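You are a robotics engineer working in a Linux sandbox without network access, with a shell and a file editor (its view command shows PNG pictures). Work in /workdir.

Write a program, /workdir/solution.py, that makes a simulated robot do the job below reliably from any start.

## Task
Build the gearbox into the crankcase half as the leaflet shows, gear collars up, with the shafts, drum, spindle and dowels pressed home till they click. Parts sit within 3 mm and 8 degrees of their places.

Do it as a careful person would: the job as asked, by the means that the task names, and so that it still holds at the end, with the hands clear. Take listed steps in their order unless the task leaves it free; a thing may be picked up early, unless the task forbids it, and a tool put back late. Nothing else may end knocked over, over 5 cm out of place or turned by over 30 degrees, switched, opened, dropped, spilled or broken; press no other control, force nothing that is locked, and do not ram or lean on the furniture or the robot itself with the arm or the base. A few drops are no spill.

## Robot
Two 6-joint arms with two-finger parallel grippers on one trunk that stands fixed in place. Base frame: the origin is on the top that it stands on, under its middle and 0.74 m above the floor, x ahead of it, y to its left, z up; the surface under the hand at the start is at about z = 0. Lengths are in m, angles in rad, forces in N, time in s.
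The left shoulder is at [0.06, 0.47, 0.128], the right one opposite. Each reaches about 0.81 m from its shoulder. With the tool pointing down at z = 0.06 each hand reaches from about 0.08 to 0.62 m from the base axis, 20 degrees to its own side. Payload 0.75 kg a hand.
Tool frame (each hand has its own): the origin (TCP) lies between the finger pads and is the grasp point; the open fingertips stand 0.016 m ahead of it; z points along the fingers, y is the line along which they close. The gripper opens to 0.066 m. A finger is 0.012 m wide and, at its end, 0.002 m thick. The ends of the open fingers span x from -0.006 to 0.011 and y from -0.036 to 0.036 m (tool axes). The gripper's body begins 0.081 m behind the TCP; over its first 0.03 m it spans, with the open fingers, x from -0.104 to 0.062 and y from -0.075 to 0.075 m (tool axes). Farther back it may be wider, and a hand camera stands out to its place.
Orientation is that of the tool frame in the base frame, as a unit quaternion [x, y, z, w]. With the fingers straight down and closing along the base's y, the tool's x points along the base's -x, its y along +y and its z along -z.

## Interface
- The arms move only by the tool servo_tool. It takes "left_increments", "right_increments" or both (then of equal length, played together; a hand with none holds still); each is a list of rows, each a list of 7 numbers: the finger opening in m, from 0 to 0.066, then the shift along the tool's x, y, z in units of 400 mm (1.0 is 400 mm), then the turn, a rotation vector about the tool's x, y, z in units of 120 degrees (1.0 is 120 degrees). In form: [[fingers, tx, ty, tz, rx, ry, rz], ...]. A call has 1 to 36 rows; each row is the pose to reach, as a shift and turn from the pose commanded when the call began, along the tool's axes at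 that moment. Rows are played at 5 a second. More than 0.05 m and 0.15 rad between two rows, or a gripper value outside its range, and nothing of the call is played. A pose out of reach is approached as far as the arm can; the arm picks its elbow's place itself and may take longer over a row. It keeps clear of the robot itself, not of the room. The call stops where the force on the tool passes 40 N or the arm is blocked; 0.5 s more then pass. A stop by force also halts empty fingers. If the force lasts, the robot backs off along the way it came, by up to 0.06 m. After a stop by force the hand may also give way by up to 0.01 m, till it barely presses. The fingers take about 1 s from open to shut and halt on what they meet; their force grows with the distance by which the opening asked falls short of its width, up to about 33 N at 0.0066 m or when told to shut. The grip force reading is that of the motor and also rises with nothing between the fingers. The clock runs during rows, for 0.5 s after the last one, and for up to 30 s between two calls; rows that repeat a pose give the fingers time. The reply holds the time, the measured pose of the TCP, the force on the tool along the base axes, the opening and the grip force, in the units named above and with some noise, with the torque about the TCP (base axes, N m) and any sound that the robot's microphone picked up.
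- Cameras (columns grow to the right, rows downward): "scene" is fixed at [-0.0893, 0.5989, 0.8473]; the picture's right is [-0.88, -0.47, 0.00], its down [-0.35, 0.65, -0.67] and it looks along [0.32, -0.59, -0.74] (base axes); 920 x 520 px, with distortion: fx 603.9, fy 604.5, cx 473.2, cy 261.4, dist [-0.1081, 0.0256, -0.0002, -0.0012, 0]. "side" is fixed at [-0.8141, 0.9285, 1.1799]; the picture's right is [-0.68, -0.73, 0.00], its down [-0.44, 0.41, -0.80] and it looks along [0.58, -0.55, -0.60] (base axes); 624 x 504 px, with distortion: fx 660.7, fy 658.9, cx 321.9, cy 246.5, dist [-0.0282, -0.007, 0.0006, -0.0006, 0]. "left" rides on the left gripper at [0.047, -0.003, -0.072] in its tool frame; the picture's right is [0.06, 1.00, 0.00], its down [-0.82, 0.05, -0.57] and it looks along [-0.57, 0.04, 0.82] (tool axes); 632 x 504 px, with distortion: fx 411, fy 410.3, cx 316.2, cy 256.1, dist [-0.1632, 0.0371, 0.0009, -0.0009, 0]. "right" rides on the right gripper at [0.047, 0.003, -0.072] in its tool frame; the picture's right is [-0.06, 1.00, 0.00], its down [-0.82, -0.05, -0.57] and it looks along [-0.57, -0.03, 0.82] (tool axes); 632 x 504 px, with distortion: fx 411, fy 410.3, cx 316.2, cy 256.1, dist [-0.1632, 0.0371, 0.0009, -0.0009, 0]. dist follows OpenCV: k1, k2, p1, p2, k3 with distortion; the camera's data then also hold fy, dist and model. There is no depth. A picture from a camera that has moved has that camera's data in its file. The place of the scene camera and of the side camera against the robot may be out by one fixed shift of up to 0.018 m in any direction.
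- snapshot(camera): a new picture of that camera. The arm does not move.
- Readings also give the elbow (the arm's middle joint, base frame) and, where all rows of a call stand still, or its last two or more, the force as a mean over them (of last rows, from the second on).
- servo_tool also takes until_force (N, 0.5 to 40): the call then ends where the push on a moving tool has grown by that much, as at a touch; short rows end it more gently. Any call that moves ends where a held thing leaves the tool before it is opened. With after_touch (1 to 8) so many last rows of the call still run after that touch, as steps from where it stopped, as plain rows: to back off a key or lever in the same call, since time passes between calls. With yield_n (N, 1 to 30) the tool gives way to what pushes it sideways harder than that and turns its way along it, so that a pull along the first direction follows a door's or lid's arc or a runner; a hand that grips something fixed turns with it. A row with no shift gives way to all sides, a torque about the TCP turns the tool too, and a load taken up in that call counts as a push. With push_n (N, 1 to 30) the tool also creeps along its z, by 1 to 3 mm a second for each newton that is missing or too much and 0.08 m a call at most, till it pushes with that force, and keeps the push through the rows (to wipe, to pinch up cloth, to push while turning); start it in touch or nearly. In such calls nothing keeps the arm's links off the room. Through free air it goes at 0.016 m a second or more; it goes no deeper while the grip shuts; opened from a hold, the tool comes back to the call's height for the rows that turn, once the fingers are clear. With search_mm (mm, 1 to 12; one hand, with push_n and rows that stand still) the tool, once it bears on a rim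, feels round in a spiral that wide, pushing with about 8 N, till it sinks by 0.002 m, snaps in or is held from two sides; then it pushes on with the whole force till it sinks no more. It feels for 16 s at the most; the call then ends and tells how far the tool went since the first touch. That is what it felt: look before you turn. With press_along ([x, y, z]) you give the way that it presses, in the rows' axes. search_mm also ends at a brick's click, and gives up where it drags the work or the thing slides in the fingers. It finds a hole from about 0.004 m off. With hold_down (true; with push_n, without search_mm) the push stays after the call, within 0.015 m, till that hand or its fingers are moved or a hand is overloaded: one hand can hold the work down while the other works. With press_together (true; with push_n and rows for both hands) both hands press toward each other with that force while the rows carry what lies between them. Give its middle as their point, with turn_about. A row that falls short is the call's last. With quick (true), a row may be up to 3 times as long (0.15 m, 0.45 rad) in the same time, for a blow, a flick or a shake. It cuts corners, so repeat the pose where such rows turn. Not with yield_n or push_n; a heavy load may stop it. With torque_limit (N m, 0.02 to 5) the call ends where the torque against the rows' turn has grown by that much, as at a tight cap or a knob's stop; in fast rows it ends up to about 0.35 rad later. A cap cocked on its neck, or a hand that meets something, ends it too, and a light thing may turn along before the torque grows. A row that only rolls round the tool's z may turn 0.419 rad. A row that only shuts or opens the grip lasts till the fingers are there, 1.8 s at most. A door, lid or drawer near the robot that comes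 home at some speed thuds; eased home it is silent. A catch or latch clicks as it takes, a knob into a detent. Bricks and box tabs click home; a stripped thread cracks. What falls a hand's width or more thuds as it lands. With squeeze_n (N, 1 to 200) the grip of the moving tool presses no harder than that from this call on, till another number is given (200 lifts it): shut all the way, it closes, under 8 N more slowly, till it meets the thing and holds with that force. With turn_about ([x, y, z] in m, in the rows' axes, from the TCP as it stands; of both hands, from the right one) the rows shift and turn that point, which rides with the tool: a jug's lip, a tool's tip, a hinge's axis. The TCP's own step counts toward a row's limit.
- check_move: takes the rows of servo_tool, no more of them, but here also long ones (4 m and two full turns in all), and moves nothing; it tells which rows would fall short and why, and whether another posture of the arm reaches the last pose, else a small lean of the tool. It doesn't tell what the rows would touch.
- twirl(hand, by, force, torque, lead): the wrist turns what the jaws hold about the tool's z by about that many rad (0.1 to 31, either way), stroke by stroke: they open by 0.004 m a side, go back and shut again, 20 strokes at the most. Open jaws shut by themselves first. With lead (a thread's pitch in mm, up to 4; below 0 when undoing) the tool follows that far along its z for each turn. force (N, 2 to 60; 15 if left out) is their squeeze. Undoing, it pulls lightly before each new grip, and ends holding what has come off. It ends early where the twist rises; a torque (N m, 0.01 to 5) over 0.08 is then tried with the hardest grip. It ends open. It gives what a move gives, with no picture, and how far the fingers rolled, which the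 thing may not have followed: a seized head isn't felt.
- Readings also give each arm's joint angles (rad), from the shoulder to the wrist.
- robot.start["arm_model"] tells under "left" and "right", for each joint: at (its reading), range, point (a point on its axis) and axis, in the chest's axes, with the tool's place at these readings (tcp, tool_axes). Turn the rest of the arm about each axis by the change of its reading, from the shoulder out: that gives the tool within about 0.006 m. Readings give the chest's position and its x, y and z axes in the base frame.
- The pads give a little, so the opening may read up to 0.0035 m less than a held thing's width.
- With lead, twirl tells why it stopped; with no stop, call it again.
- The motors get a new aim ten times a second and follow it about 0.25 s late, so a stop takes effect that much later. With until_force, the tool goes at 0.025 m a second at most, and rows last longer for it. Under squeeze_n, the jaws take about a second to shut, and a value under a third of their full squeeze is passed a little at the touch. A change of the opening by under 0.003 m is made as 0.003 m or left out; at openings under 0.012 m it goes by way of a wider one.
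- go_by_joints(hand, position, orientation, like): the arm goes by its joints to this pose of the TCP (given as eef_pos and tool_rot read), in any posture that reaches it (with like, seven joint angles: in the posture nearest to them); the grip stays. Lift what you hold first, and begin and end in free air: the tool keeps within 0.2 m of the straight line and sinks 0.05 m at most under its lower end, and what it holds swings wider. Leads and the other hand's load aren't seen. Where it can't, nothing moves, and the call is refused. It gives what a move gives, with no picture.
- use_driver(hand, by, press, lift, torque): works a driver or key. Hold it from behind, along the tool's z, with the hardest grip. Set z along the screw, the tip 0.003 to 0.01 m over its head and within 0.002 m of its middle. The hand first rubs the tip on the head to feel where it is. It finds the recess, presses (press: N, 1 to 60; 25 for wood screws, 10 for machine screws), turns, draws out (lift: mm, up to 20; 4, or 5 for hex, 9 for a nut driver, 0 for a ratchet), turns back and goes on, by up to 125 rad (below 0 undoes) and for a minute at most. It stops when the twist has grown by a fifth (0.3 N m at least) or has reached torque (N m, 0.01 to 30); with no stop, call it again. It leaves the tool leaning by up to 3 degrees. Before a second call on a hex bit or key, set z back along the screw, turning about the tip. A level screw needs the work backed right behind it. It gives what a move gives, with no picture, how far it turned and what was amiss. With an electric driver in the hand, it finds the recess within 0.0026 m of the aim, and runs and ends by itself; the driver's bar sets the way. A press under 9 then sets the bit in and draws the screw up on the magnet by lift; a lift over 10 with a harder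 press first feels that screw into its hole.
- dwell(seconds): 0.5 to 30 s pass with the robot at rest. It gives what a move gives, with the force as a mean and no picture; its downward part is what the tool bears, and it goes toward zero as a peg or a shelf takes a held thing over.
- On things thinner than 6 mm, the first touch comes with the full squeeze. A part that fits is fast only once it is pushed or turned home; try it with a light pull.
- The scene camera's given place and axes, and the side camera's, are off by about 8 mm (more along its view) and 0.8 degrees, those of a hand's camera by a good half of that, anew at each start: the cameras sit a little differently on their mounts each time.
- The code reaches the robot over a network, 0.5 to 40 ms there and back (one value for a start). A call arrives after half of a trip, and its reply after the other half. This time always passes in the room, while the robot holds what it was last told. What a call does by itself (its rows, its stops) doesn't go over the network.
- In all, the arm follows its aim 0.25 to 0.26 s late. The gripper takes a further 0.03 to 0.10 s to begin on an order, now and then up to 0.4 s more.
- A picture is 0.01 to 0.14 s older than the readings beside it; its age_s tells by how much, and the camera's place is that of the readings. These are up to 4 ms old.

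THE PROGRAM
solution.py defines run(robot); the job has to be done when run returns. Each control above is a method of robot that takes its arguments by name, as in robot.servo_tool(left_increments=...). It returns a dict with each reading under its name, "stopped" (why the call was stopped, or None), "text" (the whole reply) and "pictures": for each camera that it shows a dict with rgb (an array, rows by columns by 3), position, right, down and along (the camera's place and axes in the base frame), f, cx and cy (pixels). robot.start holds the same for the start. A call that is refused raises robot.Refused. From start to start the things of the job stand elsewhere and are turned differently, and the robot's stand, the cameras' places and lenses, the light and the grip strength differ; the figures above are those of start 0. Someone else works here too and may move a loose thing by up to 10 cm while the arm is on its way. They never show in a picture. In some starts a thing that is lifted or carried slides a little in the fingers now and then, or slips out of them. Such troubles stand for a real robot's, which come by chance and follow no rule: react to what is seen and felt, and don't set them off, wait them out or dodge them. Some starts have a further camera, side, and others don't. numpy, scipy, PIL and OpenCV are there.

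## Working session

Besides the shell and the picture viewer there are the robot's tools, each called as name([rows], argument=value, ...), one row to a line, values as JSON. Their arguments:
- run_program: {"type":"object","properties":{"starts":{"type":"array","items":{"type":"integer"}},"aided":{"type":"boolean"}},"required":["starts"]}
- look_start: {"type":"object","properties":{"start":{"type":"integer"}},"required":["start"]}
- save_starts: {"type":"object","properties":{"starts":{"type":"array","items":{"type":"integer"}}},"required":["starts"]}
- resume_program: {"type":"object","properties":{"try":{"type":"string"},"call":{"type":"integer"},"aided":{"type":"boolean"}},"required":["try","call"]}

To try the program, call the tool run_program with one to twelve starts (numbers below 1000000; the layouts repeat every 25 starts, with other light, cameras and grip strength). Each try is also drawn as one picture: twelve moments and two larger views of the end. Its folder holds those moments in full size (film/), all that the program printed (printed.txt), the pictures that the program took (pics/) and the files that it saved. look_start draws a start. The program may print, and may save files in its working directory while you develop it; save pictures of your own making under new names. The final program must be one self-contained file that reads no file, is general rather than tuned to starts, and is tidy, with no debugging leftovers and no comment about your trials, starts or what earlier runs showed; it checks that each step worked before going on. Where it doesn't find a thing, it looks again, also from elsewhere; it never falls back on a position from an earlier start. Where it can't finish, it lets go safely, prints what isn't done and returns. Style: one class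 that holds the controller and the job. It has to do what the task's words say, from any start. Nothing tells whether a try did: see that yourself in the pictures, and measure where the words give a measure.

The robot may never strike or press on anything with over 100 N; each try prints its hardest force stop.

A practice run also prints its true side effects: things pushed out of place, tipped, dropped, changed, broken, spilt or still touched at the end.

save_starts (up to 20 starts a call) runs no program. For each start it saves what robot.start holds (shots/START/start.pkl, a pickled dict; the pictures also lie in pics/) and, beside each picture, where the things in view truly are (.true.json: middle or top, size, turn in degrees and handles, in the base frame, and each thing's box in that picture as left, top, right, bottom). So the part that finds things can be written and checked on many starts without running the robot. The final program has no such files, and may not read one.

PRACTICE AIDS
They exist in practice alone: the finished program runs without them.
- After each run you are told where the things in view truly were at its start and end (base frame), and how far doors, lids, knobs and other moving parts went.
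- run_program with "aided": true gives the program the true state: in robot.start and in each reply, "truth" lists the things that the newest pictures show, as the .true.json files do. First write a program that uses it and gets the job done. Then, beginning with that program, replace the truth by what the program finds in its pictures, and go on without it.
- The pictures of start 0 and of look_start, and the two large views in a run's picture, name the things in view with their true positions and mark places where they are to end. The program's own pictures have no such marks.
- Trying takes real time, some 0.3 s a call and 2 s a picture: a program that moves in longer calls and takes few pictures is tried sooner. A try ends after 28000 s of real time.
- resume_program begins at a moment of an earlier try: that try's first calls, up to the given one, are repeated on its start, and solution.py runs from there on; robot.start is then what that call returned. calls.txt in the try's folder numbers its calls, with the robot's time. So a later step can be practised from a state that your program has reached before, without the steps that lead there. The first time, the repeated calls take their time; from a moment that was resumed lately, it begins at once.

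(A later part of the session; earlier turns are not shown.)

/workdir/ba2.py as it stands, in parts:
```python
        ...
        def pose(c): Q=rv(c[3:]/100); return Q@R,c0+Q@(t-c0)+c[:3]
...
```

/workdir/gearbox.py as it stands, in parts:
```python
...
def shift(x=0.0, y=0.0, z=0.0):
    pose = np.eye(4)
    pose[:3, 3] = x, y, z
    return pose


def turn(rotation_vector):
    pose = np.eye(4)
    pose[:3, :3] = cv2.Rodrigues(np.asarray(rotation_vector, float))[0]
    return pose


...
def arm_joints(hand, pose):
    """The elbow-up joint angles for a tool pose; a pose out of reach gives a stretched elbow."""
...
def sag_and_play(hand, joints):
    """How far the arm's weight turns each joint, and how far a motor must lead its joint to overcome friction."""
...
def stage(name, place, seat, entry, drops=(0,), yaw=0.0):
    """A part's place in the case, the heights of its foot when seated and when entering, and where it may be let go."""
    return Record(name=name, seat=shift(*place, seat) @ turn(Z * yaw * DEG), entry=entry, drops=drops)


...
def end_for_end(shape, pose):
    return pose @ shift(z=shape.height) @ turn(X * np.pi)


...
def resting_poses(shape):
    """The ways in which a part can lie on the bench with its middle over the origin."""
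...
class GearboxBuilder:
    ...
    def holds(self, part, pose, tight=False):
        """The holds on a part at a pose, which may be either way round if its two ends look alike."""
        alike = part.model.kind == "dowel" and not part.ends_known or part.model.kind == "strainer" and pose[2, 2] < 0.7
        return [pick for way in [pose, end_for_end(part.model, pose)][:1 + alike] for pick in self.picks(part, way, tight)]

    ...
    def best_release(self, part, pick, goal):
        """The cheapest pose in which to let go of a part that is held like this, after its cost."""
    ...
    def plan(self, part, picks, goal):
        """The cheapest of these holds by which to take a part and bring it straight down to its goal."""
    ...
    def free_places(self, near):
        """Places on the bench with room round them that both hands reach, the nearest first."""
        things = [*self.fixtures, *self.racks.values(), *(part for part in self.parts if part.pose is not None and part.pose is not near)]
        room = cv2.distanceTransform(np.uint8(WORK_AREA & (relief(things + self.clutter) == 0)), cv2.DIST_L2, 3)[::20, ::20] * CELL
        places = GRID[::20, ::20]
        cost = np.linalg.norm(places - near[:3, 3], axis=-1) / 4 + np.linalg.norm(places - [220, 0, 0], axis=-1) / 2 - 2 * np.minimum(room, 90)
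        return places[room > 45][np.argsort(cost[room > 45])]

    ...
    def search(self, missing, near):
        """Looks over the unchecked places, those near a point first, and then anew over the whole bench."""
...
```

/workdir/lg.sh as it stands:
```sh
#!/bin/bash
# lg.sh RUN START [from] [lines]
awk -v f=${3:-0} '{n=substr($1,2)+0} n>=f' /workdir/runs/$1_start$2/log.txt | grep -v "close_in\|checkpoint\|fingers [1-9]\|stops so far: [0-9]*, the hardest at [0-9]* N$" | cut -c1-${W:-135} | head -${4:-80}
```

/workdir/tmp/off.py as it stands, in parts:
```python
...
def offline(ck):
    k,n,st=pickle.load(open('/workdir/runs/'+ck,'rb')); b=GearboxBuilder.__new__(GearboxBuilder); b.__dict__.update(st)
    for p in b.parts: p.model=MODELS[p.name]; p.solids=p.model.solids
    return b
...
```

```bash
cd /workdir; cat > tmp/t28.py <<'E'
from tmp.off import *
b=offline('052_start125/ck18.pkl'); p=b.parts[18]
print(b.case[:3,3], p.pose[:3,3])
p.pose=end_for_end(p.model,b.case@p.stage.seat); p.ends_known=True
part=p; stage=p.stage
goal = Record(pose=b.case @ stage.seat, drops=stage.drops, spins=36, entry=stage.entry, above=max(stage.entry + 8, 112), known={})
shape=p.model
hole, swap = Record(**{**vars(goal), "drops": (1, 3, 5), "known": {}}), end_for_end(shape, np.eye(4))
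fp=b.free_places(part.pose); print(len(fp))
for place in fp[:30:2]:
    row=[]
    for angle in np.arange(0, 360, 30) * DEG:
        rest = shift(*place) @ turn(Z * angle) @ resting_poses(shape)[0]
        out = b.plan(part, b.holds(part, rest @ swap), hole)
        row.append(out.cost)
    print(place[:2],np.array(row))
print({k:v for k,v in hole.known.items() if v<np.inf}.values())
for drops in ((0,),(1,),(3,),(5,),(8,)):
    h=Record(**{**vars(goal), "drops": drops, "known": {}})
    rest = shift(200,0,0) @ turn(Z * 90*DEG) @ resting_poses(shape)[0]
    ps=b.holds(part,rest@swap); 
    print(drops,sorted({(round(b.best_release(part,q,h)[0],1),q.hand,hl(q.stance)[1],q.width) for q in ps})[:6])
E
python -m tmp.t28
```

```text
[318.5 -51.1  -0.1] [ 261.4 -477.2    4.9]
168
[160. -20.] [ inf  inf  inf  8.7  7.2 32.8  inf 20.5 11.7  inf  inf  inf]
[160. -60.] [ inf  inf  inf  7.9  6.9 30.5  inf 23.6  9.1  inf  inf  inf]
[120. -60.] [inf inf inf inf 6.4 6.4 6.8 7.3 inf inf inf inf]
[ 160. -100.] [ inf  inf  inf  9.1  6.8  9.1  inf 36.8  8.7  inf  inf  inf]
[160. 100.] [inf inf inf inf 7.1 8.4 inf inf inf inf inf inf]
[120. 100.] [ inf  inf  inf  inf  7.8  7.5 35.3  inf  inf  inf  inf  inf]
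[160. 140.] [ inf  inf  inf  inf  7.4 11.1  inf  inf  inf  inf  inf  inf]
[120. -20.] [inf inf inf inf 6.6 6.5 7.2 8.2 inf inf inf inf]
[120.  20.] [ inf  inf  inf  inf  6.9  6.8  7.7 11.3  inf  inf  inf  inf]
[280. 180.] [ inf  inf 10.8  9.8  inf  inf  inf  inf  inf  inf  inf  inf]
[120. 140.] [inf inf inf inf 8.4 8.7 inf inf inf inf inf inf]
[320. 180.] [ inf  inf  8.7 40.   inf  inf  inf  inf  inf  inf  inf  inf]
[ 120. -220.] [ inf  inf  inf  inf 17.7  6.3  6.   6.2  9.7  inf  inf  inf]
[160. 180.] [inf inf inf inf  8. inf inf inf inf inf inf inf]
[  80. -100.] [inf inf inf inf 6.7 6.3 6.4 7.3 inf inf inf inf]
dict_values([np.float64(12.531527570075037), np.float64(12.473830026009917), np.float64(12.44216167902214), np.float64(12.41515705470093), np.float64(12.421286455765609), np.float64(12.469600107976698), np.float64(12.568828788376212), np.float64(12.833083778518525), np.float64(13.365769747724942), np.float64(14.46600706781542), np.float64(14.893163099018379), np.float64(12.725828773155003), np.float64(12.610825587414396), np.float64(18.07970339200906), np.float64(15.045950458969367), np.float64(14.954300957967597), np.float64(14.895664007210836), np.float64(14.860932530601863), np.float64(14.873947331041375), np.float64(14.981976825684384), np.float64(15.861052615516497), np.float64(16.005617529312186), np.float64(15.406920375297634), np.float64(15.184942219514424), np.float64(4.430208624138961), np.float64(4.339201197984696), np.float64(4.2810499835044515), np.float64(4.2466579811812375), np.float64(4.260031673524421), np.float64(4.3659801507391265), np.float64(5.102286661557214), np.float64(5.386047004566114), np.float64(4.789029605984183), np.float64(4.568311513461143), np.float64(3.3229571778625053), np.float64(3.2326135139348207), np.float64(3.174922088368274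), np.float64(3.1409133204668356), np.float64(3.154663702574124), np.float64(3.25882225947014), np.float64(3.900405811630625), np.float64(4.274501367923647), np.float64(3.679411191939985), np.float64(3.460147139084241), np.float64(15.191995302282276), np.float64(9.11134362936213), np.float64(9.019119369609216), np.float64(8.960235872249651), np.float64(8.9261218027497), np.float64(8.944359780834388), np.float64(9.283823850621665), np.float64(11.345647491588265), np.float64(10.726770533115719), np.float64(9.776523963158075), np.float64(9.459037785744963), np.float64(9.249606162817695), np.float64(4.283248280064183), np.float64(4.1916039992067375), np.float64(4.133110048875535), np.float64(4.099260667481998), np.float64(4.117625043023665), np.float64(4.409540520205012), np.float64(5.9083237230754015), np.float64(5.781846090013266), np.float64(4.948921420773468), np.float64(4.631207919598243), np.float64(4.420928881052998), np.float64(3.5141643590297686), np.float64(3.423115902271294), np.float64(3.3650481650066077), np.float64(3.3314879211758437), np.float64(3.350021438948154), np.float64(3.6062136092999406), np.float64(5.106352082405136), np.float64(4.914757836762121), np.float64(4.179496681474912), np.float64(3.8618692619914485), np.float64(3.6511915006538995), np.float64(17.02124847700572), np.float64(8.228185394101171), np.float64(7.721232669636529), np.float64(4.881041757319457), np.float64(4.374276279291291), np.float64(12.815008890730274), np.float64(4.180936799833335), np.float64(3.6741956136239695), np.float64(5.374276279291291), np.float64(69.56494459341009), np.float64(69.504769400404), np.float64(69.46406302066235), np.float64(69.43391655535012), np.float64(69.4444274537463), np.float64(69.51954477962403), np.float64(69.83429072173904), np.float64(72.55383619785414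), np.float64(69.76043428269293), np.float64(69.64594640998804), np.float64(4.535647066623021), np.float64(4.476238715030397), np.float64(4.435919960771876), np.float64(4.4067007187386995), np.float64(4.417579031033795), np.float64(4.491673756626604), np.float64(4.765834073502571), np.float64(65.24911816503334), np.float64(7.160437040023788), np.float64(4.726857186497672), np.float64(4.615891371513747), np.float64(2.529335389743147), np.float64(2.4706615340067857), np.float64(2.4307493190378024), np.float64(2.402464285012438), np.float64(2.4136431811705408), np.float64(2.486885992631097), np.float64(2.7308001488661713), np.float64(37.94571754328419), np.float64(6.421218221265197), np.float64(4.849645481430878), np.float64(2.716310297784406), np.float64(2.6087581303256795), np.float64(4.402464285012438), np.float64(5.720711064114827), np.float64(5.6717466677746255), np.float64(5.63860314043149), np.float64(5.615192885415636), np.float64(5.6239252607612125), np.float64(5.678070877177298), np.float64(5.796724599496273), np.float64(6.088597003643737), np.float64(6.694210389121803), np.float64(7.215701343286213), np.float64(8.691813618166991), np.float64(7.351888420633322), np.float64(8.046161344662542), np.float64(6.314061601794986), np.float64(5.8787725836076685), np.float64(5.7864393255874145), np.float64(2.52801992366997), np.float64(2.479925841597191), np.float64(2.4471202130034095), np.float64(2.424086389587444), np.float64(2.433211923936875), np.float64(2.4877388421362046), np.float64(2.604300183687636), np.float64(2.8791880893378456), np.float64(3.4331288845575156), np.float64(3.997176772745982), np.float64(5.44947068271829), np.float64(4.120538667727559), np.float64(11.06230540920281), np.float64(4.421177333950975), np.float64(3.0540208916235536), np.float64(2.6793029387139233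), np.float64(2.5922709832610566), np.float64(4.424086389587444), np.float64(32.39816349230086), np.float64(32.358098426923675), np.float64(32.33206385750423), np.float64(32.3128917004863), np.float64(32.32095478042658), np.float64(32.37236341879284), np.float64(32.44599592355076), np.float64(32.56856876679156), np.float64(32.8280880040264), np.float64(33.19383064838365), np.float64(33.75451314898541), np.float64(34.518228808700684), np.float64(35.650195330178256), np.float64(40.83207345178092), np.float64(71.01544099723016), np.float64(35.801667876932534), np.float64(32.69038795282284), np.float64(32.54063315092328), np.float64(32.45451662591075), np.float64(3.637718749396928), np.float64(3.598679748695581), np.float64(3.573096729567292), np.float64(3.554146941904754), np.float64(3.562578990158095), np.float64(3.6145193032447955), np.float64(3.688442355022427), np.float64(3.8106651783493843), np.float64(4.0706303660289915), np.float64(4.440659032670624), np.float64(5.006640559927126), np.float64(5.7787246231346785), np.float64(6.918756858195339), np.float64(11.907800769258316), np.float64(14.052608132746453), np.float64(6.763156178069441), np.float64(3.8829614389700438), np.float64(3.7668790141735338), np.float64(3.691232407945653), np.float64(5.554146941904754), np.float64(20.325833435481066), np.float64(20.256716428400292), np.float64(20.210313081021), np.float64(20.18021703612577), np.float64(20.187084553669052), np.float64(20.244644613689353), np.float64(20.366414556696533), np.float64(20.764806317194346), np.float64(21.585404280215464), np.float64(24.754705244824518), np.float64(23.7166117588068), np.float64(20.57006765925364), np.float64(20.42573184420357), np.float64(3.8938712370882067), np.float64(3.8256722038047157), np.float64(3.7797336519367937), np.float64(3.749973605431021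), np.float64(3.757404057617335), np.float64(3.8157377876020413), np.float64(3.9384708042651204), np.float64(4.339569484633717), np.float64(5.166639394082526), np.float64(8.354985854118532), np.float64(7.216283359345776), np.float64(4.132183990903407), np.float64(3.992016705508817), np.float64(10.772976909500244), np.float64(6.985755205215118), np.float64(6.9063613193931666), np.float64(6.854274506784733), np.float64(6.821774257969542), np.float64(6.829954858913818), np.float64(6.891477646925511), np.float64(7.077420933379995), np.float64(7.609782429185147), np.float64(8.981686782705463), np.float64(29.2597905616898), np.float64(9.573594430818334), np.float64(7.287262603143411), np.float64(7.103420488516593), np.float64(3.278767686601173), np.float64(3.2000885471654805), np.float64(3.1485143821001027), np.float64(3.116422427495697), np.float64(3.1251048852235934), np.float64(3.1872750249238644), np.float64(3.374153744133417), np.float64(3.909014157968195), np.float64(5.28961493040345), np.float64(6.44408352215329), np.float64(5.982407529188337), np.float64(3.5750582476783968), np.float64(3.3947526338362817), np.float64(11.704555175571418), np.float64(98.14149244848977), np.float64(98.0538416914353), np.float64(97.9972756566175), np.float64(97.96302437228879), np.float64(97.97262672113948), np.float64(98.04844430325147), np.float64(98.31664950858384), np.float64(99.1173971941845), np.float64(101.98745559347041), np.float64(100.03330418503684), np.float64(98.48845545347804), np.float64(98.27363536306112), np.float64(5.468424859270679), np.float64(5.381508836730432), np.float64(5.325448450851961), np.float64(5.291557446654185), np.float64(5.301597260395029), np.float64(5.37761339906767), np.float64(5.644525677130575), np.float64(6.431878736034759), np.float64(9.278593065355786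), np.float64(7.351122248828778), np.float64(5.811551009445662), np.float64(5.599214046470685), np.float64(3.2963575067250783), np.float64(3.210186475295921), np.float64(3.1546511273379565), np.float64(3.1211637833090244), np.float64(3.1316592266914327), np.float64(3.2079041580099172), np.float64(3.473862935721407), np.float64(4.251331686041235), np.float64(7.085421548914889), np.float64(5.170054048272206), np.float64(3.6356364440321602), np.float64(3.425910531691646), np.float64(13.440825725735293), np.float64(6.4643912078459405), np.float64(6.374593381696772), np.float64(6.316951558654327), np.float64(6.2844757523583), np.float64(6.305440252160743), np.float64(47.54151868828575), np.float64(11.028760096646455), np.float64(9.1358355123227), np.float64(7.302049062133592), np.float64(6.7721945567040125), np.float64(6.595102234591027), np.float64(4.242394635153861), np.float64(4.152981988659632), np.float64(4.095758646817089), np.float64(4.063461195810745), np.float64(4.084294377052973), np.float64(45.32290134383496), np.float64(6.481273222832966), np.float64(6.774333100599396), np.float64(5.0463074120230145), np.float64(4.556287797537233), np.float64(4.373257592819222), np.float64(3.734594236813063), np.float64(3.6456745329856024), np.float64(3.588787167147745), np.float64(3.556705425973165), np.float64(3.577445853405739), np.float64(44.8179674933326), np.float64(5.160455629861088), np.float64(6.1315279319039995), np.float64(4.504636346330595), np.float64(4.0522909554911575), np.float64(3.865283055428916), np.float64(18.88394922815642), np.float64(5.959564115767502), np.float64(5.874610812957369), np.float64(5.819650333375709), np.float64(5.7898133450532905), np.float64(5.812229791841738), np.float64(8.879660077846335), np.float64(7.5423131930334), np.float64(6.191139462317259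), np.float64(6.069961550213344), np.float64(4.476904017878244), np.float64(4.392251178355508), np.float64(4.337538942555208), np.float64(4.307868393719488), np.float64(4.32951127962772), np.float64(6.224480846306127), np.float64(5.999593329478518), np.float64(4.729135097306341), np.float64(4.592851082385023), np.float64(4.062127391036973), np.float64(3.9777999961326427), np.float64(3.9234606603469753), np.float64(3.8938959337844694), np.float64(3.914891535763384), np.float64(5.4808700191673045), np.float64(5.517364419905619), np.float64(4.319179903377902), np.float64(4.1804663199680885), np.float64(21.158949535736014), np.float64(7.719981651889433), np.float64(7.641284554066758), np.float64(7.612625909831061), np.float64(7.657717079115103), np.float64(7.044959831689186), np.float64(6.697546906480413), np.float64(7.2472846257547365), np.float64(5.368016714300499), np.float64(5.289581689356945), np.float64(5.41550575210161), np.float64(5.234248280741466), np.float64(5.1592703253493575), np.float64(5.406831707227149), np.float64(5.3701591035286835), np.float64(4.683530492881891), np.float64(4.605367678471213), np.float64(4.683242391810223), np.float64(4.536751710286779), np.float64(4.542712048492951), np.float64(22.860123165924236), np.float64(5.006777446881115), np.float64(4.761912713368515), np.float64(24.097475425236368), np.float64(12.734278381914807), np.float64(12.64663141141221), np.float64(12.590453272074294), np.float64(11.34616238593849), np.float64(11.385706224613031), np.float64(16.731489597153942), np.float64(11.622345244535069), np.float64(10.182423545985728), np.float64(11.54821230164368), np.float64(4.737627610061809), np.float64(4.6507159810424685), np.float64(4.595040404287634), np.float64(4.318579869149295), np.float64(4.356197839266853), np.float64(7.81616473017409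), np.float64(5.636533825643329), np.float64(4.199036398329768), np.float64(4.60723677506014), np.float64(3.4082478922290074), np.float64(3.322055707675457), np.float64(3.2669148890580537), np.float64(3.192505457873499), np.float64(3.1850271114187088), np.float64(6.935175086337875), np.float64(4.771969559066466), np.float64(3.3371444665008436), np.float64(3.446921160695628), np.float64(5.185027111418709), np.float64(14.572379920517474), np.float64(14.455618819260105), np.float64(14.443083668310777), np.float64(14.288463874103067), np.float64(14.309916169719521), np.float64(14.86243744361619), np.float64(16.50837470800645), np.float64(14.676302467559594), np.float64(14.537553878074231), np.float64(4.0266786436942565), np.float64(3.9285563469732177), np.float64(3.8963687221699006), np.float64(3.7958497488128775), np.float64(3.8176090350959235), np.float64(4.250013026677689), np.float64(6.132248997002085), np.float64(4.1949591721995905), np.float64(4.0458722915297365), np.float64(2.883614271633213), np.float64(2.794387485476981), np.float64(2.753594848223583), np.float64(2.681753054509615), np.float64(2.7036622010134064), np.float64(3.055816169270943), np.float64(5.133388782349924), np.float64(3.0890840948675136), np.float64(2.9335820925204312), np.float64(4.681753054509615), np.float64(20.981898043487462), np.float64(20.910124264313335), np.float64(20.86341516530957), np.float64(20.824685674883106), np.float64(20.8405364713692), np.float64(20.96759524052367), np.float64(21.209108406204898), np.float64(21.069491340188964), np.float64(3.954506412911565), np.float64(3.8835442061921657), np.float64(3.8371006798204115), np.float64(3.801343742665998), np.float64(3.8172925479723863), np.float64(3.9365837971323066), np.float64(4.182711067853885), np.float64(4.044518798327204), np.float64(2.6152784195881877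), np.float64(2.5450699524834235), np.float64(2.4989767978601916), np.float64(2.465452274020434), np.float64(2.481492633636337), np.float64(2.594314683189388), np.float64(35.87787995563942), np.float64(2.8432716862060436), np.float64(2.7066209668045307), np.float64(4.465452274020434), np.float64(11.006866211639561), np.float64(20.035585584997744), np.float64(6.943391111125385), np.float64(18.332036119742018), np.float64(6.2096501720294865), np.float64(17.863434881763972), np.float64(27.9905561739599), np.float64(112.4094961919134), np.float64(22.659957232704112), np.float64(15.83017378172596), np.float64(17.029559865705032), np.float64(9.170643011145494), np.float64(16.15437967349988), np.float64(33.421260867148376)])
(0,) [(np.float64(19.5), 'right', 30, 10), (np.float64(24.6), 'right', -15, 10), (np.float64(26.1), 'right', -20, 10), (np.float64(26.9), 'right', -10, 10), (np.float64(43.7), 'right', -5, 10), (np.float64(49.0), 'right', -25, 10)]
(1,) [(np.float64(7.7), 'right', 30, 10), (np.float64(10.2), 'right', 35, 10), (np.float64(20.1), 'right', -20, 10), (np.float64(20.8), 'right', -25, 10), (np.float64(20.8), 'right', 45, 10), (np.float64(21.6), 'right', -15, 10)]
(3,) [(np.float64(3.8), 'right', 45, 10), (np.float64(4.2), 'right', 35, 10), (np.float64(4.4), 'right', 30, 10), (np.float64(4.4), 'right', 50, 10), (np.float64(5.6), 'right', 55, 10), (np.float64(13.6), 'right', -35, 10)]
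(5,) [(np.float64(2.4), 'right', 50, 10), (np.float64(2.4), 'right', 55, 10), (np.float64(2.5), 'right', 45, 10), (np.float64(3.2), 'right', 35, 10), (np.float64(3.6), 'right', 60, 10), (np.float64(3.7), 'right', 30, 10)]
(8,) [(np.float64(1.7), 'right', 55, 10), (np.float64(1.7), 'right', 60, 10), (np.float64(1.8), 'right', 50, 10), (np.float64(2.0), 'right', 45, 10), (np.float64(2.7), 'right', 35, 10), (np.float64(3.3), 'right', 30, 10)]
```

```bash
cd /workdir; cat > tmp/t28.py <<'E'
from tmp.off import *
b=offline('052_start125/ck18.pkl'); p=b.parts[18]
p.pose=end_for_end(p.model,b.case@p.stage.seat); p.ends_known=True
part=p; stage=p.stage
goal = Record(pose=b.case @ stage.seat, drops=stage.drops, spins=36, entry=stage.entry, above=max(stage.entry + 8, 112), known={})
shape=p.model
hole, swap = Record(**{**vars(goal), "drops": (1, 3, 5), "known": {}}), end_for_end(shape, np.eye(4))
fp=b.free_places(part.pose); print(len(fp))
for place in fp[:60:2]:
    row=[]; row2=[]
    for angle in np.arange(0, 360, 30) * DEG:
        rest = shift(*place) @ turn(Z * angle) @ resting_poses(shape)[0]
        row.append(b.plan(part, b.holds(part, rest @ swap), hole).cost)
        row2.append(b.plan(part, b.holds(part, rest), goal).cost)
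    print(place[:2],' '.join('%3.0f/%-3.0f'%(a,c) for a,c in zip(row,row2)).replace('inf','  -'))
E
python -m tmp.t28
```

```text
168
[160. -20.]   -/  -   -/21    -/12    9/  -   7/  -  33/  -   -/  -  21/  -  12/  -   -/9     -/8     -/33 
[160. -60.]   -/  -   -/24    -/10    8/  -   7/  -  30/  -   -/  -  24/  -   9/  -   -/9     -/7     -/31 
[120. -60.]   -/7     -/8     -/  -   -/  -   6/  -   6/  -   7/  -   7/  -   -/  -   -/  -   -/7     -/7  
[ 160. -100.]   -/  -   -/39    -/9     9/  -   7/  -   9/  -   -/  -  37/  -   9/  -   -/9     -/7     -/10 
[160. 100.]   -/  -   -/  -   -/  -   -/  -   7/  -   8/  -   -/  -   -/  -   -/  -   -/  -   -/7     -/9  
[120. 100.]   -/36    -/  -   -/  -   -/  -   8/  -   7/  -  35/  -   -/  -   -/  -   -/  -   -/8     -/8  
[160. 140.]   -/  -   -/  -   -/  -   -/  -   7/  -  11/  -   -/  -   -/  -   -/  -   -/  -   -/8     -/12 
[120. -20.]   -/8     -/9     -/  -   -/  -   7/  -   7/  -   7/  -   8/  -   -/  -   -/  -   -/7     -/7  
[120.  20.]   -/8     -/12    -/  -   -/  -   7/  -   7/  -   8/  -  11/  -   -/  -   -/  -   -/7     -/7  
[280. 180.]   -/  -   -/  -  11/  -  10/  -   -/  -   -/  -   -/  -   -/  -   -/11    -/10    -/  -   -/  -
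[120. 140.]   -/  -   -/  -   -/  -   -/  -   8/  -   9/  -   -/  -   -/  -   -/  -   -/  -   -/9     -/9  
[320. 180.]   -/  -   -/  -   9/  -  40/  -   -/  -   -/  -   -/  -   -/  -   -/9     -/40    -/  -   -/  -
[ 120. -220.]   -/6     -/7     -/10    -/  -  18/  -   6/  -   6/  -   6/  -  10/  -   -/  -   -/18    -/7  
[160. 180.]   -/  -   -/  -   -/  -   -/  -   8/  -   -/  -   -/  -   -/  -   -/  -   -/  -   -/9     -/  -
[  80. -100.]   -/7     -/8     -/  -   -/  -   7/  -   6/  -   6/  -   7/  -   -/  -   -/  -   -/7     -/7  
[ 240. -300.]  37/7    37/17   37/8    14/7     6/7     6/9     6/38   16/39    8/38    6/15    7/7     8/7  
[120. 180.]   -/  -   -/  -   -/  -   -/  -  10/  -   -/  -   -/  -   -/  -   -/  -   -/  -   -/10    -/  -
[ 280. -300.]  27/7    27/17   16/7     8/7     6/7     6/7     7/27   16/28    7/17    6/9     6/7     7/7  
[ 120. -260.]   -/7     -/7     -/16    -/  -  46/  -   7/  -   6/  -   6/  -  15/  -   -/  -   -/47    -/8  
[ 280. -260.]   9/7    24/17   19/11    7/32    6/8     6/7     6/9    17/24   11/19   31/8     7/7     7/7  
[200. 100.]   -/  -   -/  -   -/  -  15/  -  25/  -  24/  -   -/  -   -/  -   -/  -   -/16    -/25    -/25 
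[ 240. -260.]  27/7    31/9    30/26   12/7     6/8     6/8     6/28    8/31   26/31    7/13    7/7     8/7  
[240. 140.]   -/  -   -/  -   -/  -   8/  -  29/  -   -/  -   -/  -   -/  -   -/  -   -/8     -/30    -/  -
[280. 140.]   -/  -   -/  -   9/  -  35/  -   -/  -   -/  -   -/  -   -/  -   -/9     -/35    -/  -   -/  -
[160. 220.]   -/  -   -/  -   -/  -   -/  -  10/  -   -/  -   -/  -   -/  -   -/  -   -/  -   -/11    -/  -
[320. 140.]   -/  -  13/  -   -/  -  10/  -   -/  -   -/  -   -/  -   -/13    -/  -   -/10    -/  -   -/  -
[ 240. -340.]   -/7     -/17   29/7    21/6     6/7     6/  -   7/  -  16/  -   7/30    6/22    6/7     -/7  
[ 280. -340.]  30/7     -/17   17/7     9/6     6/7     6/10    7/31   17/  -   7/17    6/10    6/7    10/7  
[360. 140.]   -/  -  12/  -   -/  -   -/  -   -/  -   -/  -   -/  -   -/13    -/  -   -/  -   -/  -   -/  -
[280. 260.]   -/  -   -/  -   -/  -   -/  -   -/  -   -/  -   -/  -   -/  -   -/  -   -/  -   -/  -   -/  -
```

```bash
cd /workdir; for f in runs/0[2-5]*/log.txt; do if grep -q "FORCED" $f; then continue; fi; grep -H -B0 "SLIPPED" $f | sed 's/runs\///; s/\/log.txt//' | cut -c1-130; done; ls runs | wc -l;  W=170 ./lg.sh 052 121 160 30
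```

```text
032_start15:[241 305s] SLIPPED case dowel width 0.0 at [358.4 271.5  69.2]
039_start10:[394 431s] SLIPPED large mainshaft gear width 0.0 at [ 270.5 -165.7  157.8]
--
039_start10:[572 649s] SLIPPED shift drum width 0.0 at [240.1 266.6 152.3]
040_start102:[459 505s] SLIPPED shift fork width 0.0 at [406.3 -21.2 131.7]
040_start104:[155 190s] SLIPPED largest countershaft gear width 0.0 at [ 328.2 -309.9   43.8]
--
040_start104:[423 473s] SLIPPED shift fork width 0.0 at [599.3 229.5  40.3]
--
040_start104:[561 651s] SLIPPED thrust washer width 0.0 at [ 511.9 -263.7  168.2]
042_start108:[164 214s] SLIPPED largest countershaft gear width 0.0 at [201.5 -56.4 126.4]
--
042_start108:[181 237s] SLIPPED largest countershaft gear width 0.0 at [198.3 -59.8 142.3]
--
042_start108:[688 882s] SLIPPED kick pinion width 0.0 at [200.5  15.3 163.4]
042_start113:[845 1069s] SLIPPED shift drum width 0.0 at [199.3 -34.9  58.8]
043_start112:[1481 2106s] SLIPPED case dowel width 0.0 at [335.3 318.4  70.9]
--
043_start112:[1843 2733s] SLIPPED case dowel width 0.0 at [172.9  47.3 164.6]
043_start114:[1212 1830s] SLIPPED case dowel width 0.0 at [328.9 361.1  89.2]
--
043_start114:[1412 2145s] SLIPPED case dowel width 0.0 at [325.4 340.6  71.5]
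043_start116:[323 404s] SLIPPED medium mainshaft gear width 0.0 at [331.4 331.5  41.3]
--
043_start116:[506 649s] SLIPPED large mainshaft gear width 0.0 at [520.7 111.3 173.4]
043_start134:[2082 2960s] SLIPPED case dowel width 0.0 at [310.9 170.2  93.2]
044_start118:[1087 1787s] SLIPPED case dowel width 0.0 at [ 426.1 -104.6  150.5]
044_start119:[257 300s] SLIPPED large countershaft gear width 0.0 at [ 205.6 -292.9   42.9]
--
044_start119:[617 827s] SLIPPED shift drum width 0.0 at [391.1 313.7 162.2]
044_start120:[241 298s] SLIPPED large countershaft gear width 0.0 at [ 322.1 -347.7   38.5]
044_start122:[238 274s] SLIPPED large countershaft gear width 0.0 at [ 652.7 -285.4   43.8]
--
044_start122:[256 289s] SLIPPED large countershaft gear width 0.0 at [ 651.8 -283.9   45.6]
044_start141:[430 483s] SLIPPED large mainshaft gear width 0.0 at [508.7  43.8 171.9]
052_start121:[199 263s] SLIPPED small mainshaft gear width 0.0 at [279.8 -52.  159.3]
052_start125:[321 361s] SLIPPED medium mainshaft gear width 0.0 at [277.4 316.   42.9]
052_start129:[1450 2019s] SLIPPED case dowel width 0.0 at [307.8  12.3  95.5]
128
[160 210s]    TAP 1 to [ 0.3  0.2 -0.2] q2 1.36
[161 211s]      lean 2 [ 0.5 -1.3 -2.7] F [-1. -2.  0.]
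[162 212s]      lean 4 [-1.1 -1.8 -8.4] F [-1. -0.  0.]
[175 224s]      lean 4 [ -0.6  -1.3 -76.6] F [1. 1. 7.]
[175 224s]    lower 13 to 40.2 got 41.0
[179 227s]    drift [-0.3 -0.2  0.6] 0.42
[179 227s]    seat moved [-0.2 -0.1  0.4] rot [ 0.3 -0.3  0.4] tilt 0.3 found 0.53  drop 0.8 -> up 0.4
[180 229s] STAGE 2 largest countershaft gear done
[180 244s] plan small mainshaft gear [283.9 -50.3   7.5] axis [ 0. -0.  1.] cost 7.3 left (180, -10) risk 0 to [378.1  -1.8  56.1] 15s
[184 253s]    rest moved [ 2.6 -1.2  0.2] rot [-0.8  4.8  0. ] tilt 4.1 found 0.44  
[186 254s]    rest moved [-0.2  0.1 -0.6] rot [ 0.5 -1.  -0.9] tilt 3.1 found 0.51  
[196 259s]    fingers 0 -> 25.3 tool moved [ 0.  -0.2  0. ]
[198 261s]    held moved [-1.4 -0.6  0. ] rot [ 0.1 -2.5  0. ] tilt 1.6 found 0.37  w 25.3
[199 263s]    <servo_tool> stopped in row 6 (left hand): the held thing left the tool; the commanded pose is now the measured one | stopped in row 6 (left hand): the held
[199 263s] SLIPPED small mainshaft gear width 0.0 at [279.8 -52.  159.3]
[200 263s] FORGET small mainshaft gear
[204 268s] look_down 284.0 -52.0 250 right missing ['small mainshaft gear']
[206 271s] look_down 386.0 -40.0 250 right missing ['small mainshaft gear']
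[208 275s] look_down 224.0 -128.0 250 right missing ['small mainshaft gear']
[211 282s] look_down 306.0 78.0 250 left missing ['small mainshaft gear']
[213 288s] look_down 450.0 66.0 250 left missing ['small mainshaft gear']
[215 293s] look_down 192.0 10.0 250 left missing ['small mainshaft gear']
[218 298s] look_down 34.0 -338.0 250 right missing ['small mainshaft gear']
[220 301s] look_down 460.0 -58.0 250 right missing ['small mainshaft gear']
[223 306s] look_down 300.0 448.0 250 left missing ['small mainshaft gear']
[225 312s] look_down 624.0 486.0 250 left missing ['small mainshaft gear']
[228 319s] look_down 20.0 -66.0 250 right missing ['small mainshaft gear']
[230 324s] look_down 718.0 -318.0 250 right missing ['small mainshaft gear']
[235 329s] look_down 718.0 278.0 250 left missing ['small mainshaft gear']
[237 332s] look_down 36.0 352.0 250 left missing ['small mainshaft gear']
```

```bash
cd /workdir; ls runs/052_start121
```

```text
calls.txt
ck00.pkl
ck01.pkl
ck02.pkl
ck03.pkl
film
film.png
log.txt
pics
printed.txt
sends.pkl
solution.py
survey.pkl
v
```

```bash
cd /workdir; cat > tmp/slips.py <<'E'
import glob,re,sys
for f in sorted(glob.glob('runs/%s*/log.txt'%(sys.argv[1] if sys.argv[1:] else '0'))):
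    L=open(f).read().split('\n')
    for i,l in enumerate(L):
        m=re.search(r'SLIPPED (.*) width .* at (.*)',l)
        if not m or any('FORCED' in x for x in L[max(0,i-4):i]) and not sys.argv[2:]: continue
        looks=0; nxt=''; end=''; fg=0
        for x in L[i+1:]:
            if 'look_down' in x and not nxt: looks+=1
            if 'FORGET' in x: fg+=1
            k=re.search(r'plan .*? (\[.*?\]) axis (\[.*?\]) cost (\S+)',x)
            if k and not nxt: nxt=' '.join(k.groups())
            if 'STAGE' in x: end=x.split()[-1]; break
        print(f.split('/')[1],m.group(1)[:22],re.sub(' +',' ',m.group(2)),'looks',looks,'->',re.sub(' +',' ',nxt),'F%d'%fg,end)
E
python tmp/slips.py
```

```text
032_start15 case dowel [358.4 271.5 69.2] looks 39 ->  F9 FAILED
039_start10 large mainshaft gear [ 270.5 -165.7 157.8] looks 1 ->  F1 done
039_start10 shift drum [240.1 266.6 152.3] looks 1 ->  F1 done
040_start102 shift fork [406.3 -21.2 131.7] looks 89 ->  F1 FAILED
040_start104 largest countershaft g [ 328.2 -309.9 43.8] looks 1 ->  F1 done
040_start104 shift fork [599.3 229.5 40.3] looks 1 ->  F1 done
040_start104 thrust washer [ 511.9 -263.7 168.2] looks 246 ->  F12 FAILED
041_start107 kick spindle [352. -82.3 157.2] looks 1 ->  F0 done
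042_start108 largest countershaft g [201.5 -56.4 126.4] looks 1 -> [198.9 -58. 8. ] [0. 0. 1.] 2.1 F2 done
042_start108 largest countershaft g [198.3 -59.8 142.3] looks 1 -> [195.9 -63.7 8. ] [0. 0. 1.] 2.1 F1 done
042_start108 kick pinion [200.5 15.3 163.4] looks 1 -> [162.1 -12.5 5. ] [0. 0. 1.] 4.9 F1 done
042_start113 shift drum [199.3 -34.9 58.8] looks 1 -> [209.7 24.1 14.9] [-0.2 -1. 0. ] 7.3 F1 done
043_start112 case dowel [335.3 318.4 70.9] looks 66 -> [ 402.9 -219.8 10.9] [-0. 1. -0.] 37.1 F7 FAILED
043_start112 case dowel [172.9 47.3 164.6] looks 30 -> [ 327.1 -264.7 4.9] [ 1. 0.1 -0. ] 8.5 F4 FAILED
043_start114 case dowel [328.9 361.1 89.2] looks 39 -> [444.4 -13.6 5. ] [0.3 1. 0. ] inf F9 FAILED
043_start114 case dowel [325.4 340.6 71.5] looks 39 -> [444.2 -14.7 3.6] [ 0.3 1. -0. ] inf F7 FAILED
043_start116 medium mainshaft gear [331.4 331.5 41.3] looks 1 -> [330. 335.5 8. ] [0. 0. 1.] 3.5 F1 done
043_start116 large mainshaft gear [520.7 111.3 173.4] looks 1 -> [526.6 107.7 6. ] [0. 0. 1.] 4.2 F1 done
043_start134 case dowel [310.9 170.2 93.2] looks 0 ->  F1 FAILED
044_start118 case dowel [ 426.1 -104.6 150.5] looks 1 -> [436. -89.9 57. ] [ 0. -0. -1.] 16.5 F0 done
044_start119 large countershaft gea [ 205.6 -292.9 42.9] looks 1 -> [ 201.2 -299.7 8. ] [0. 0. 1.] 2.6 F1 done
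044_start119 shift drum [391.1 313.7 162.2] looks 1 -> [380.1 317.6 14.9] [ 1. 0.1 -0. ] 14.1 F1 done
044_start120 large countershaft gea [ 322.1 -347.7 38.5] looks 1 -> [ 317.7 -349.5 8. ] [0. 0. 1.] 2.2 F1 done
044_start122 large countershaft gea [ 652.7 -285.4 43.8] looks 1 -> [ 652.6 -281.9 8. ] [0. 0. 1.] 3.3 F2 done
044_start122 large countershaft gea [ 651.8 -283.9 45.6] looks 1 -> [ 652. -281.5 8. ] [0. 0. 1.] 3.3 F1 done
044_start141 large mainshaft gear [508.7 43.8 171.9] looks 1 -> [515.3 39.6 6. ] [0. 0. 1.] 14.5 F1 done
052_start121 small mainshaft gear [279.8 -52. 159.3] looks 22 -> [ 192.3 -129.6 8. ] [0. 0. 1.] 6.1 F4 FAILED
052_start125 medium mainshaft gear [277.4 316. 42.9] looks 1 -> [270.5 320.7 8. ] [0. 0. 1.] 4.0 F1 done
052_start129 case dowel [307.8 12.3 95.5] looks 1 -> [318.2 21. 56.9] [ 0. -0. -1.] 24.0 F0 FAILED
```

```bash
cd /workdir; grep -h -o "heard: [a-z, ]*" runs/0[3-5]*/log.txt | sort | uniq -c; for f in runs/0[3-5]*/log.txt; do awk -v f=$f '/\] plan /{p=$4" "$5" "$6} /heard: pop/{print f,$1,p}' $f; done; grep -h "heard: thud" runs/05*/log.txt | head -3 | cut -c1-400; cat harness.py
```

```text
      8 heard: pop
      1 heard: pop 
    209 heard: snap
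      6 heard: snap 
      9 heard: thud
      1 heard: thud 
runs/036_start6/log.txt [262 countershaft [428.1 308.9
runs/041_start107/log.txt [389 kick spindle [352.2
runs/042_start113/log.txt [564 kick spindle [506.8
runs/052_start123/log.txt [1163 case dowel [332.7
runs/052_start123/log.txt [1370 case dowel [332.7
runs/052_start123/log.txt [1634 case dowel [332.7
runs/052_start124/log.txt [722 shift drum [385.4
runs/052_start129/log.txt [905 case dowel [318.2
runs/052_start129/log.txt [1346 case dowel [317.
"""Dev only: logging proxy, checkpoints."""
import pickle, time, os, re, traceback, numpy as np
np.set_printoptions(precision=1, suppress=True, linewidth=170)
class Proxy:
    def __init__(s, robot, n0=0):
        s._r=robot; s.start=robot.start; s.Refused=robot.Refused; s.n=n0; s.f=open('log.txt','w'); s.t0=time.time(); s.truth=robot.start.get('truth'); s.spent={}
    def log(s,*a):
        print('[%d %.0fs]'%(s.n,time.time()-s.t0),*a,file=s.f,flush=True)
    def __getattr__(s,name):
        fn=getattr(s._r,name)
        def call(**kw):
            t=time.time(); r=fn(**kw); s.n+=1; s.spent[name]=s.spent.get(name,0)+time.time()-t
            if r.get('truth') is not None: s.truth=r['truth']
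            if name!='snapshot':
                extra=[l for l in r['text'].split('\n') if not re.match(r'(t:|left_|right_|chest |left joints allow|right joints allow)',l) and l.strip()]
                if extra or r.get('stopped'): s.log('   <%s>'%name,r.get('stopped'),'|',' / '.join(extra)[:300])
            return r
        return call
def state(b): return {k:v for k,v in b.__dict__.items() if k not in('robot','reading')}
```

```bash
cd /workdir; cat > tmp/t29.py <<'E'
from tmp.off import *
def load(run):
    out=[]
    with open(f'runs/{run}/sends.pkl','rb') as f:
        while True:
            try: out.append(pickle.load(f))
            except EOFError: return out
if __name__=='__main__':
  np.set_printoptions(precision=1,suppress=True)
  for run in sorted(glob.glob('runs/052*')):
    run=run[5:]; S=load(run)
    for hand in SIDE:
        R=[[] for _ in range(6)]
        for n,h,a,l,c,pose,way,b,touch,stop,held,who in S:
            if h!=hand or touch or stop: continue
            sag,play=sag_and_play(h,b)
            lead=(arm_joints(h,pose)-b+sag+np.pi)%(2*np.pi)-np.pi
            for j in range(6):
                if abs(b[j]-a[j])>3e-3 and way[j]!=0: R[j].append((way[j],lead[j],play[j],who=='slide'))
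        msg=''
        for j in range(6):
            r=np.array(R[j],float); r=r[r[:,3]>0]
            up,dn=r[r[:,0]>0],r[r[:,0]<0]
            msg+=' | %4.1f/%4.1f o%4.1f s%3.1f'%((np.median(up[:,1])-np.median(dn[:,1]))*500,r[:,2].mean()*1000,(np.median(up[:,1])+np.median(dn[:,1]))*500,1000*np.std(r[:,1]-r[:,0]*r[:,2]))
        print(run[9:],hand[0],msg)
E
python -m tmp.t29
```

```text
121 l  |  2.7/ 4.5 o-0.3 s1.8 |  nan/11.2 o nan s2.2 |  1.7/ 3.0 o-1.0 s3.1 |  1.5/ 2.0 o-0.5 s1.9 |  2.1/ 1.5 o 0.1 s3.2 |  1.8/ 3.0 o 1.8 s3.9
121 r  |  nan/ 4.5 o nan s0.0 |  nan/ 6.6 o nan s1.6 |  2.2/ 3.0 o-1.2 s2.9 |  nan/ 2.0 o nan s2.1 |  0.8/ 1.5 o-0.2 s3.7 |  nan/ 3.0 o nan s2.6
123 l  |  3.9/ 4.5 o-0.0 s1.5 | 11.3/ 9.4 o-2.2 s2.1 |  3.2/ 3.0 o 0.0 s3.8 |  1.4/ 2.0 o 0.6 s2.9 |  1.2/ 1.5 o-0.3 s2.4 |  2.8/ 3.0 o-0.2 s3.5
123 r  |  3.7/ 4.5 o 0.0 s1.5 |  9.0/10.2 o 0.5 s1.9 |  3.5/ 3.0 o-0.3 s4.0 |  2.2/ 2.0 o 0.2 s4.8 |  1.6/ 1.5 o 0.2 s2.6 |  3.5/ 3.0 o 0.3 s4.7
124 l  |  3.7/ 4.5 o 0.6 s1.6 | 11.3/ 9.2 o-2.6 s3.1 |  3.1/ 3.0 o-0.1 s4.6 |  2.7/ 2.0 o-1.0 s3.3 |  1.4/ 1.5 o-0.0 s2.8 |  2.4/ 3.0 o-0.9 s4.1
124 r  |  3.1/ 4.5 o 0.3 s1.8 |  nan/ 9.2 o nan s2.1 |  3.4/ 3.0 o-0.5 s2.7 |  1.4/ 2.0 o 0.5 s2.4 |  1.8/ 1.5 o 0.2 s2.1 |  2.9/ 3.0 o-0.4 s3.1
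125 l  |  3.0/ 4.5 o 0.1 s2.6 | 12.5/ 9.4 o-3.4 s2.1 |  3.9/ 3.0 o-0.4 s3.9 |  1.9/ 2.0 o-0.9 s2.4 |  1.2/ 1.5 o-0.5 s2.5 |  4.1/ 3.0 o 0.9 s3.2
125 r  |  2.7/ 4.5 o-0.1 s2.3 |  nan/ 9.2 o nan s2.3 |  3.0/ 3.0 o-1.0 s3.5 |  1.6/ 2.0 o-0.2 s2.3 |  1.1/ 1.5 o 0.3 s2.2 |  3.4/ 3.0 o-0.5 s3.9
127 l  |  4.2/ 4.5 o 0.3 s1.9 |  nan/10.1 o nan s1.7 |  2.4/ 3.0 o-0.6 s3.5 |  1.3/ 2.0 o-0.0 s2.0 |  1.5/ 1.5 o-0.2 s2.8 |  3.7/ 3.0 o 0.3 s2.6
127 r  |  3.3/ 4.5 o-0.2 s1.4 | 10.5/10.0 o-0.4 s2.0 |  2.9/ 3.0 o-0.2 s3.3 |  2.4/ 2.0 o-0.5 s1.5 |  1.3/ 1.5 o 0.0 s2.1 |  2.8/ 3.0 o-0.1 s3.0
129 l  |  3.5/ 4.5 o 0.1 s1.7 |  nan/10.0 o nan s2.0 |  2.5/ 3.0 o-0.1 s3.5 |  1.8/ 2.0 o-0.1 s2.5 |  0.7/ 1.5 o-0.8 s2.4 |  3.0/ 3.0 o-0.4 s3.8
129 r  |  3.8/ 4.5 o-0.1 s1.4 |  nan/ 9.6 o nan s1.5 |  3.3/ 3.0 o-0.6 s3.2 |  1.9/ 2.0 o 0.6 s5.3 |  1.0/ 1.5 o-0.3 s2.2 |  3.4/ 3.0 o-0.7 s5.7
numpy/_core/fromnumeric.py:3860: RuntimeWarning: Mean of empty slice.
  return _methods._mean(a, axis=axis, dtype=dtype,
numpy/_core/_methods.py:144: RuntimeWarning: invalid value encountered in scalar divide
  ret = ret.dtype.type(ret / rcount)
```

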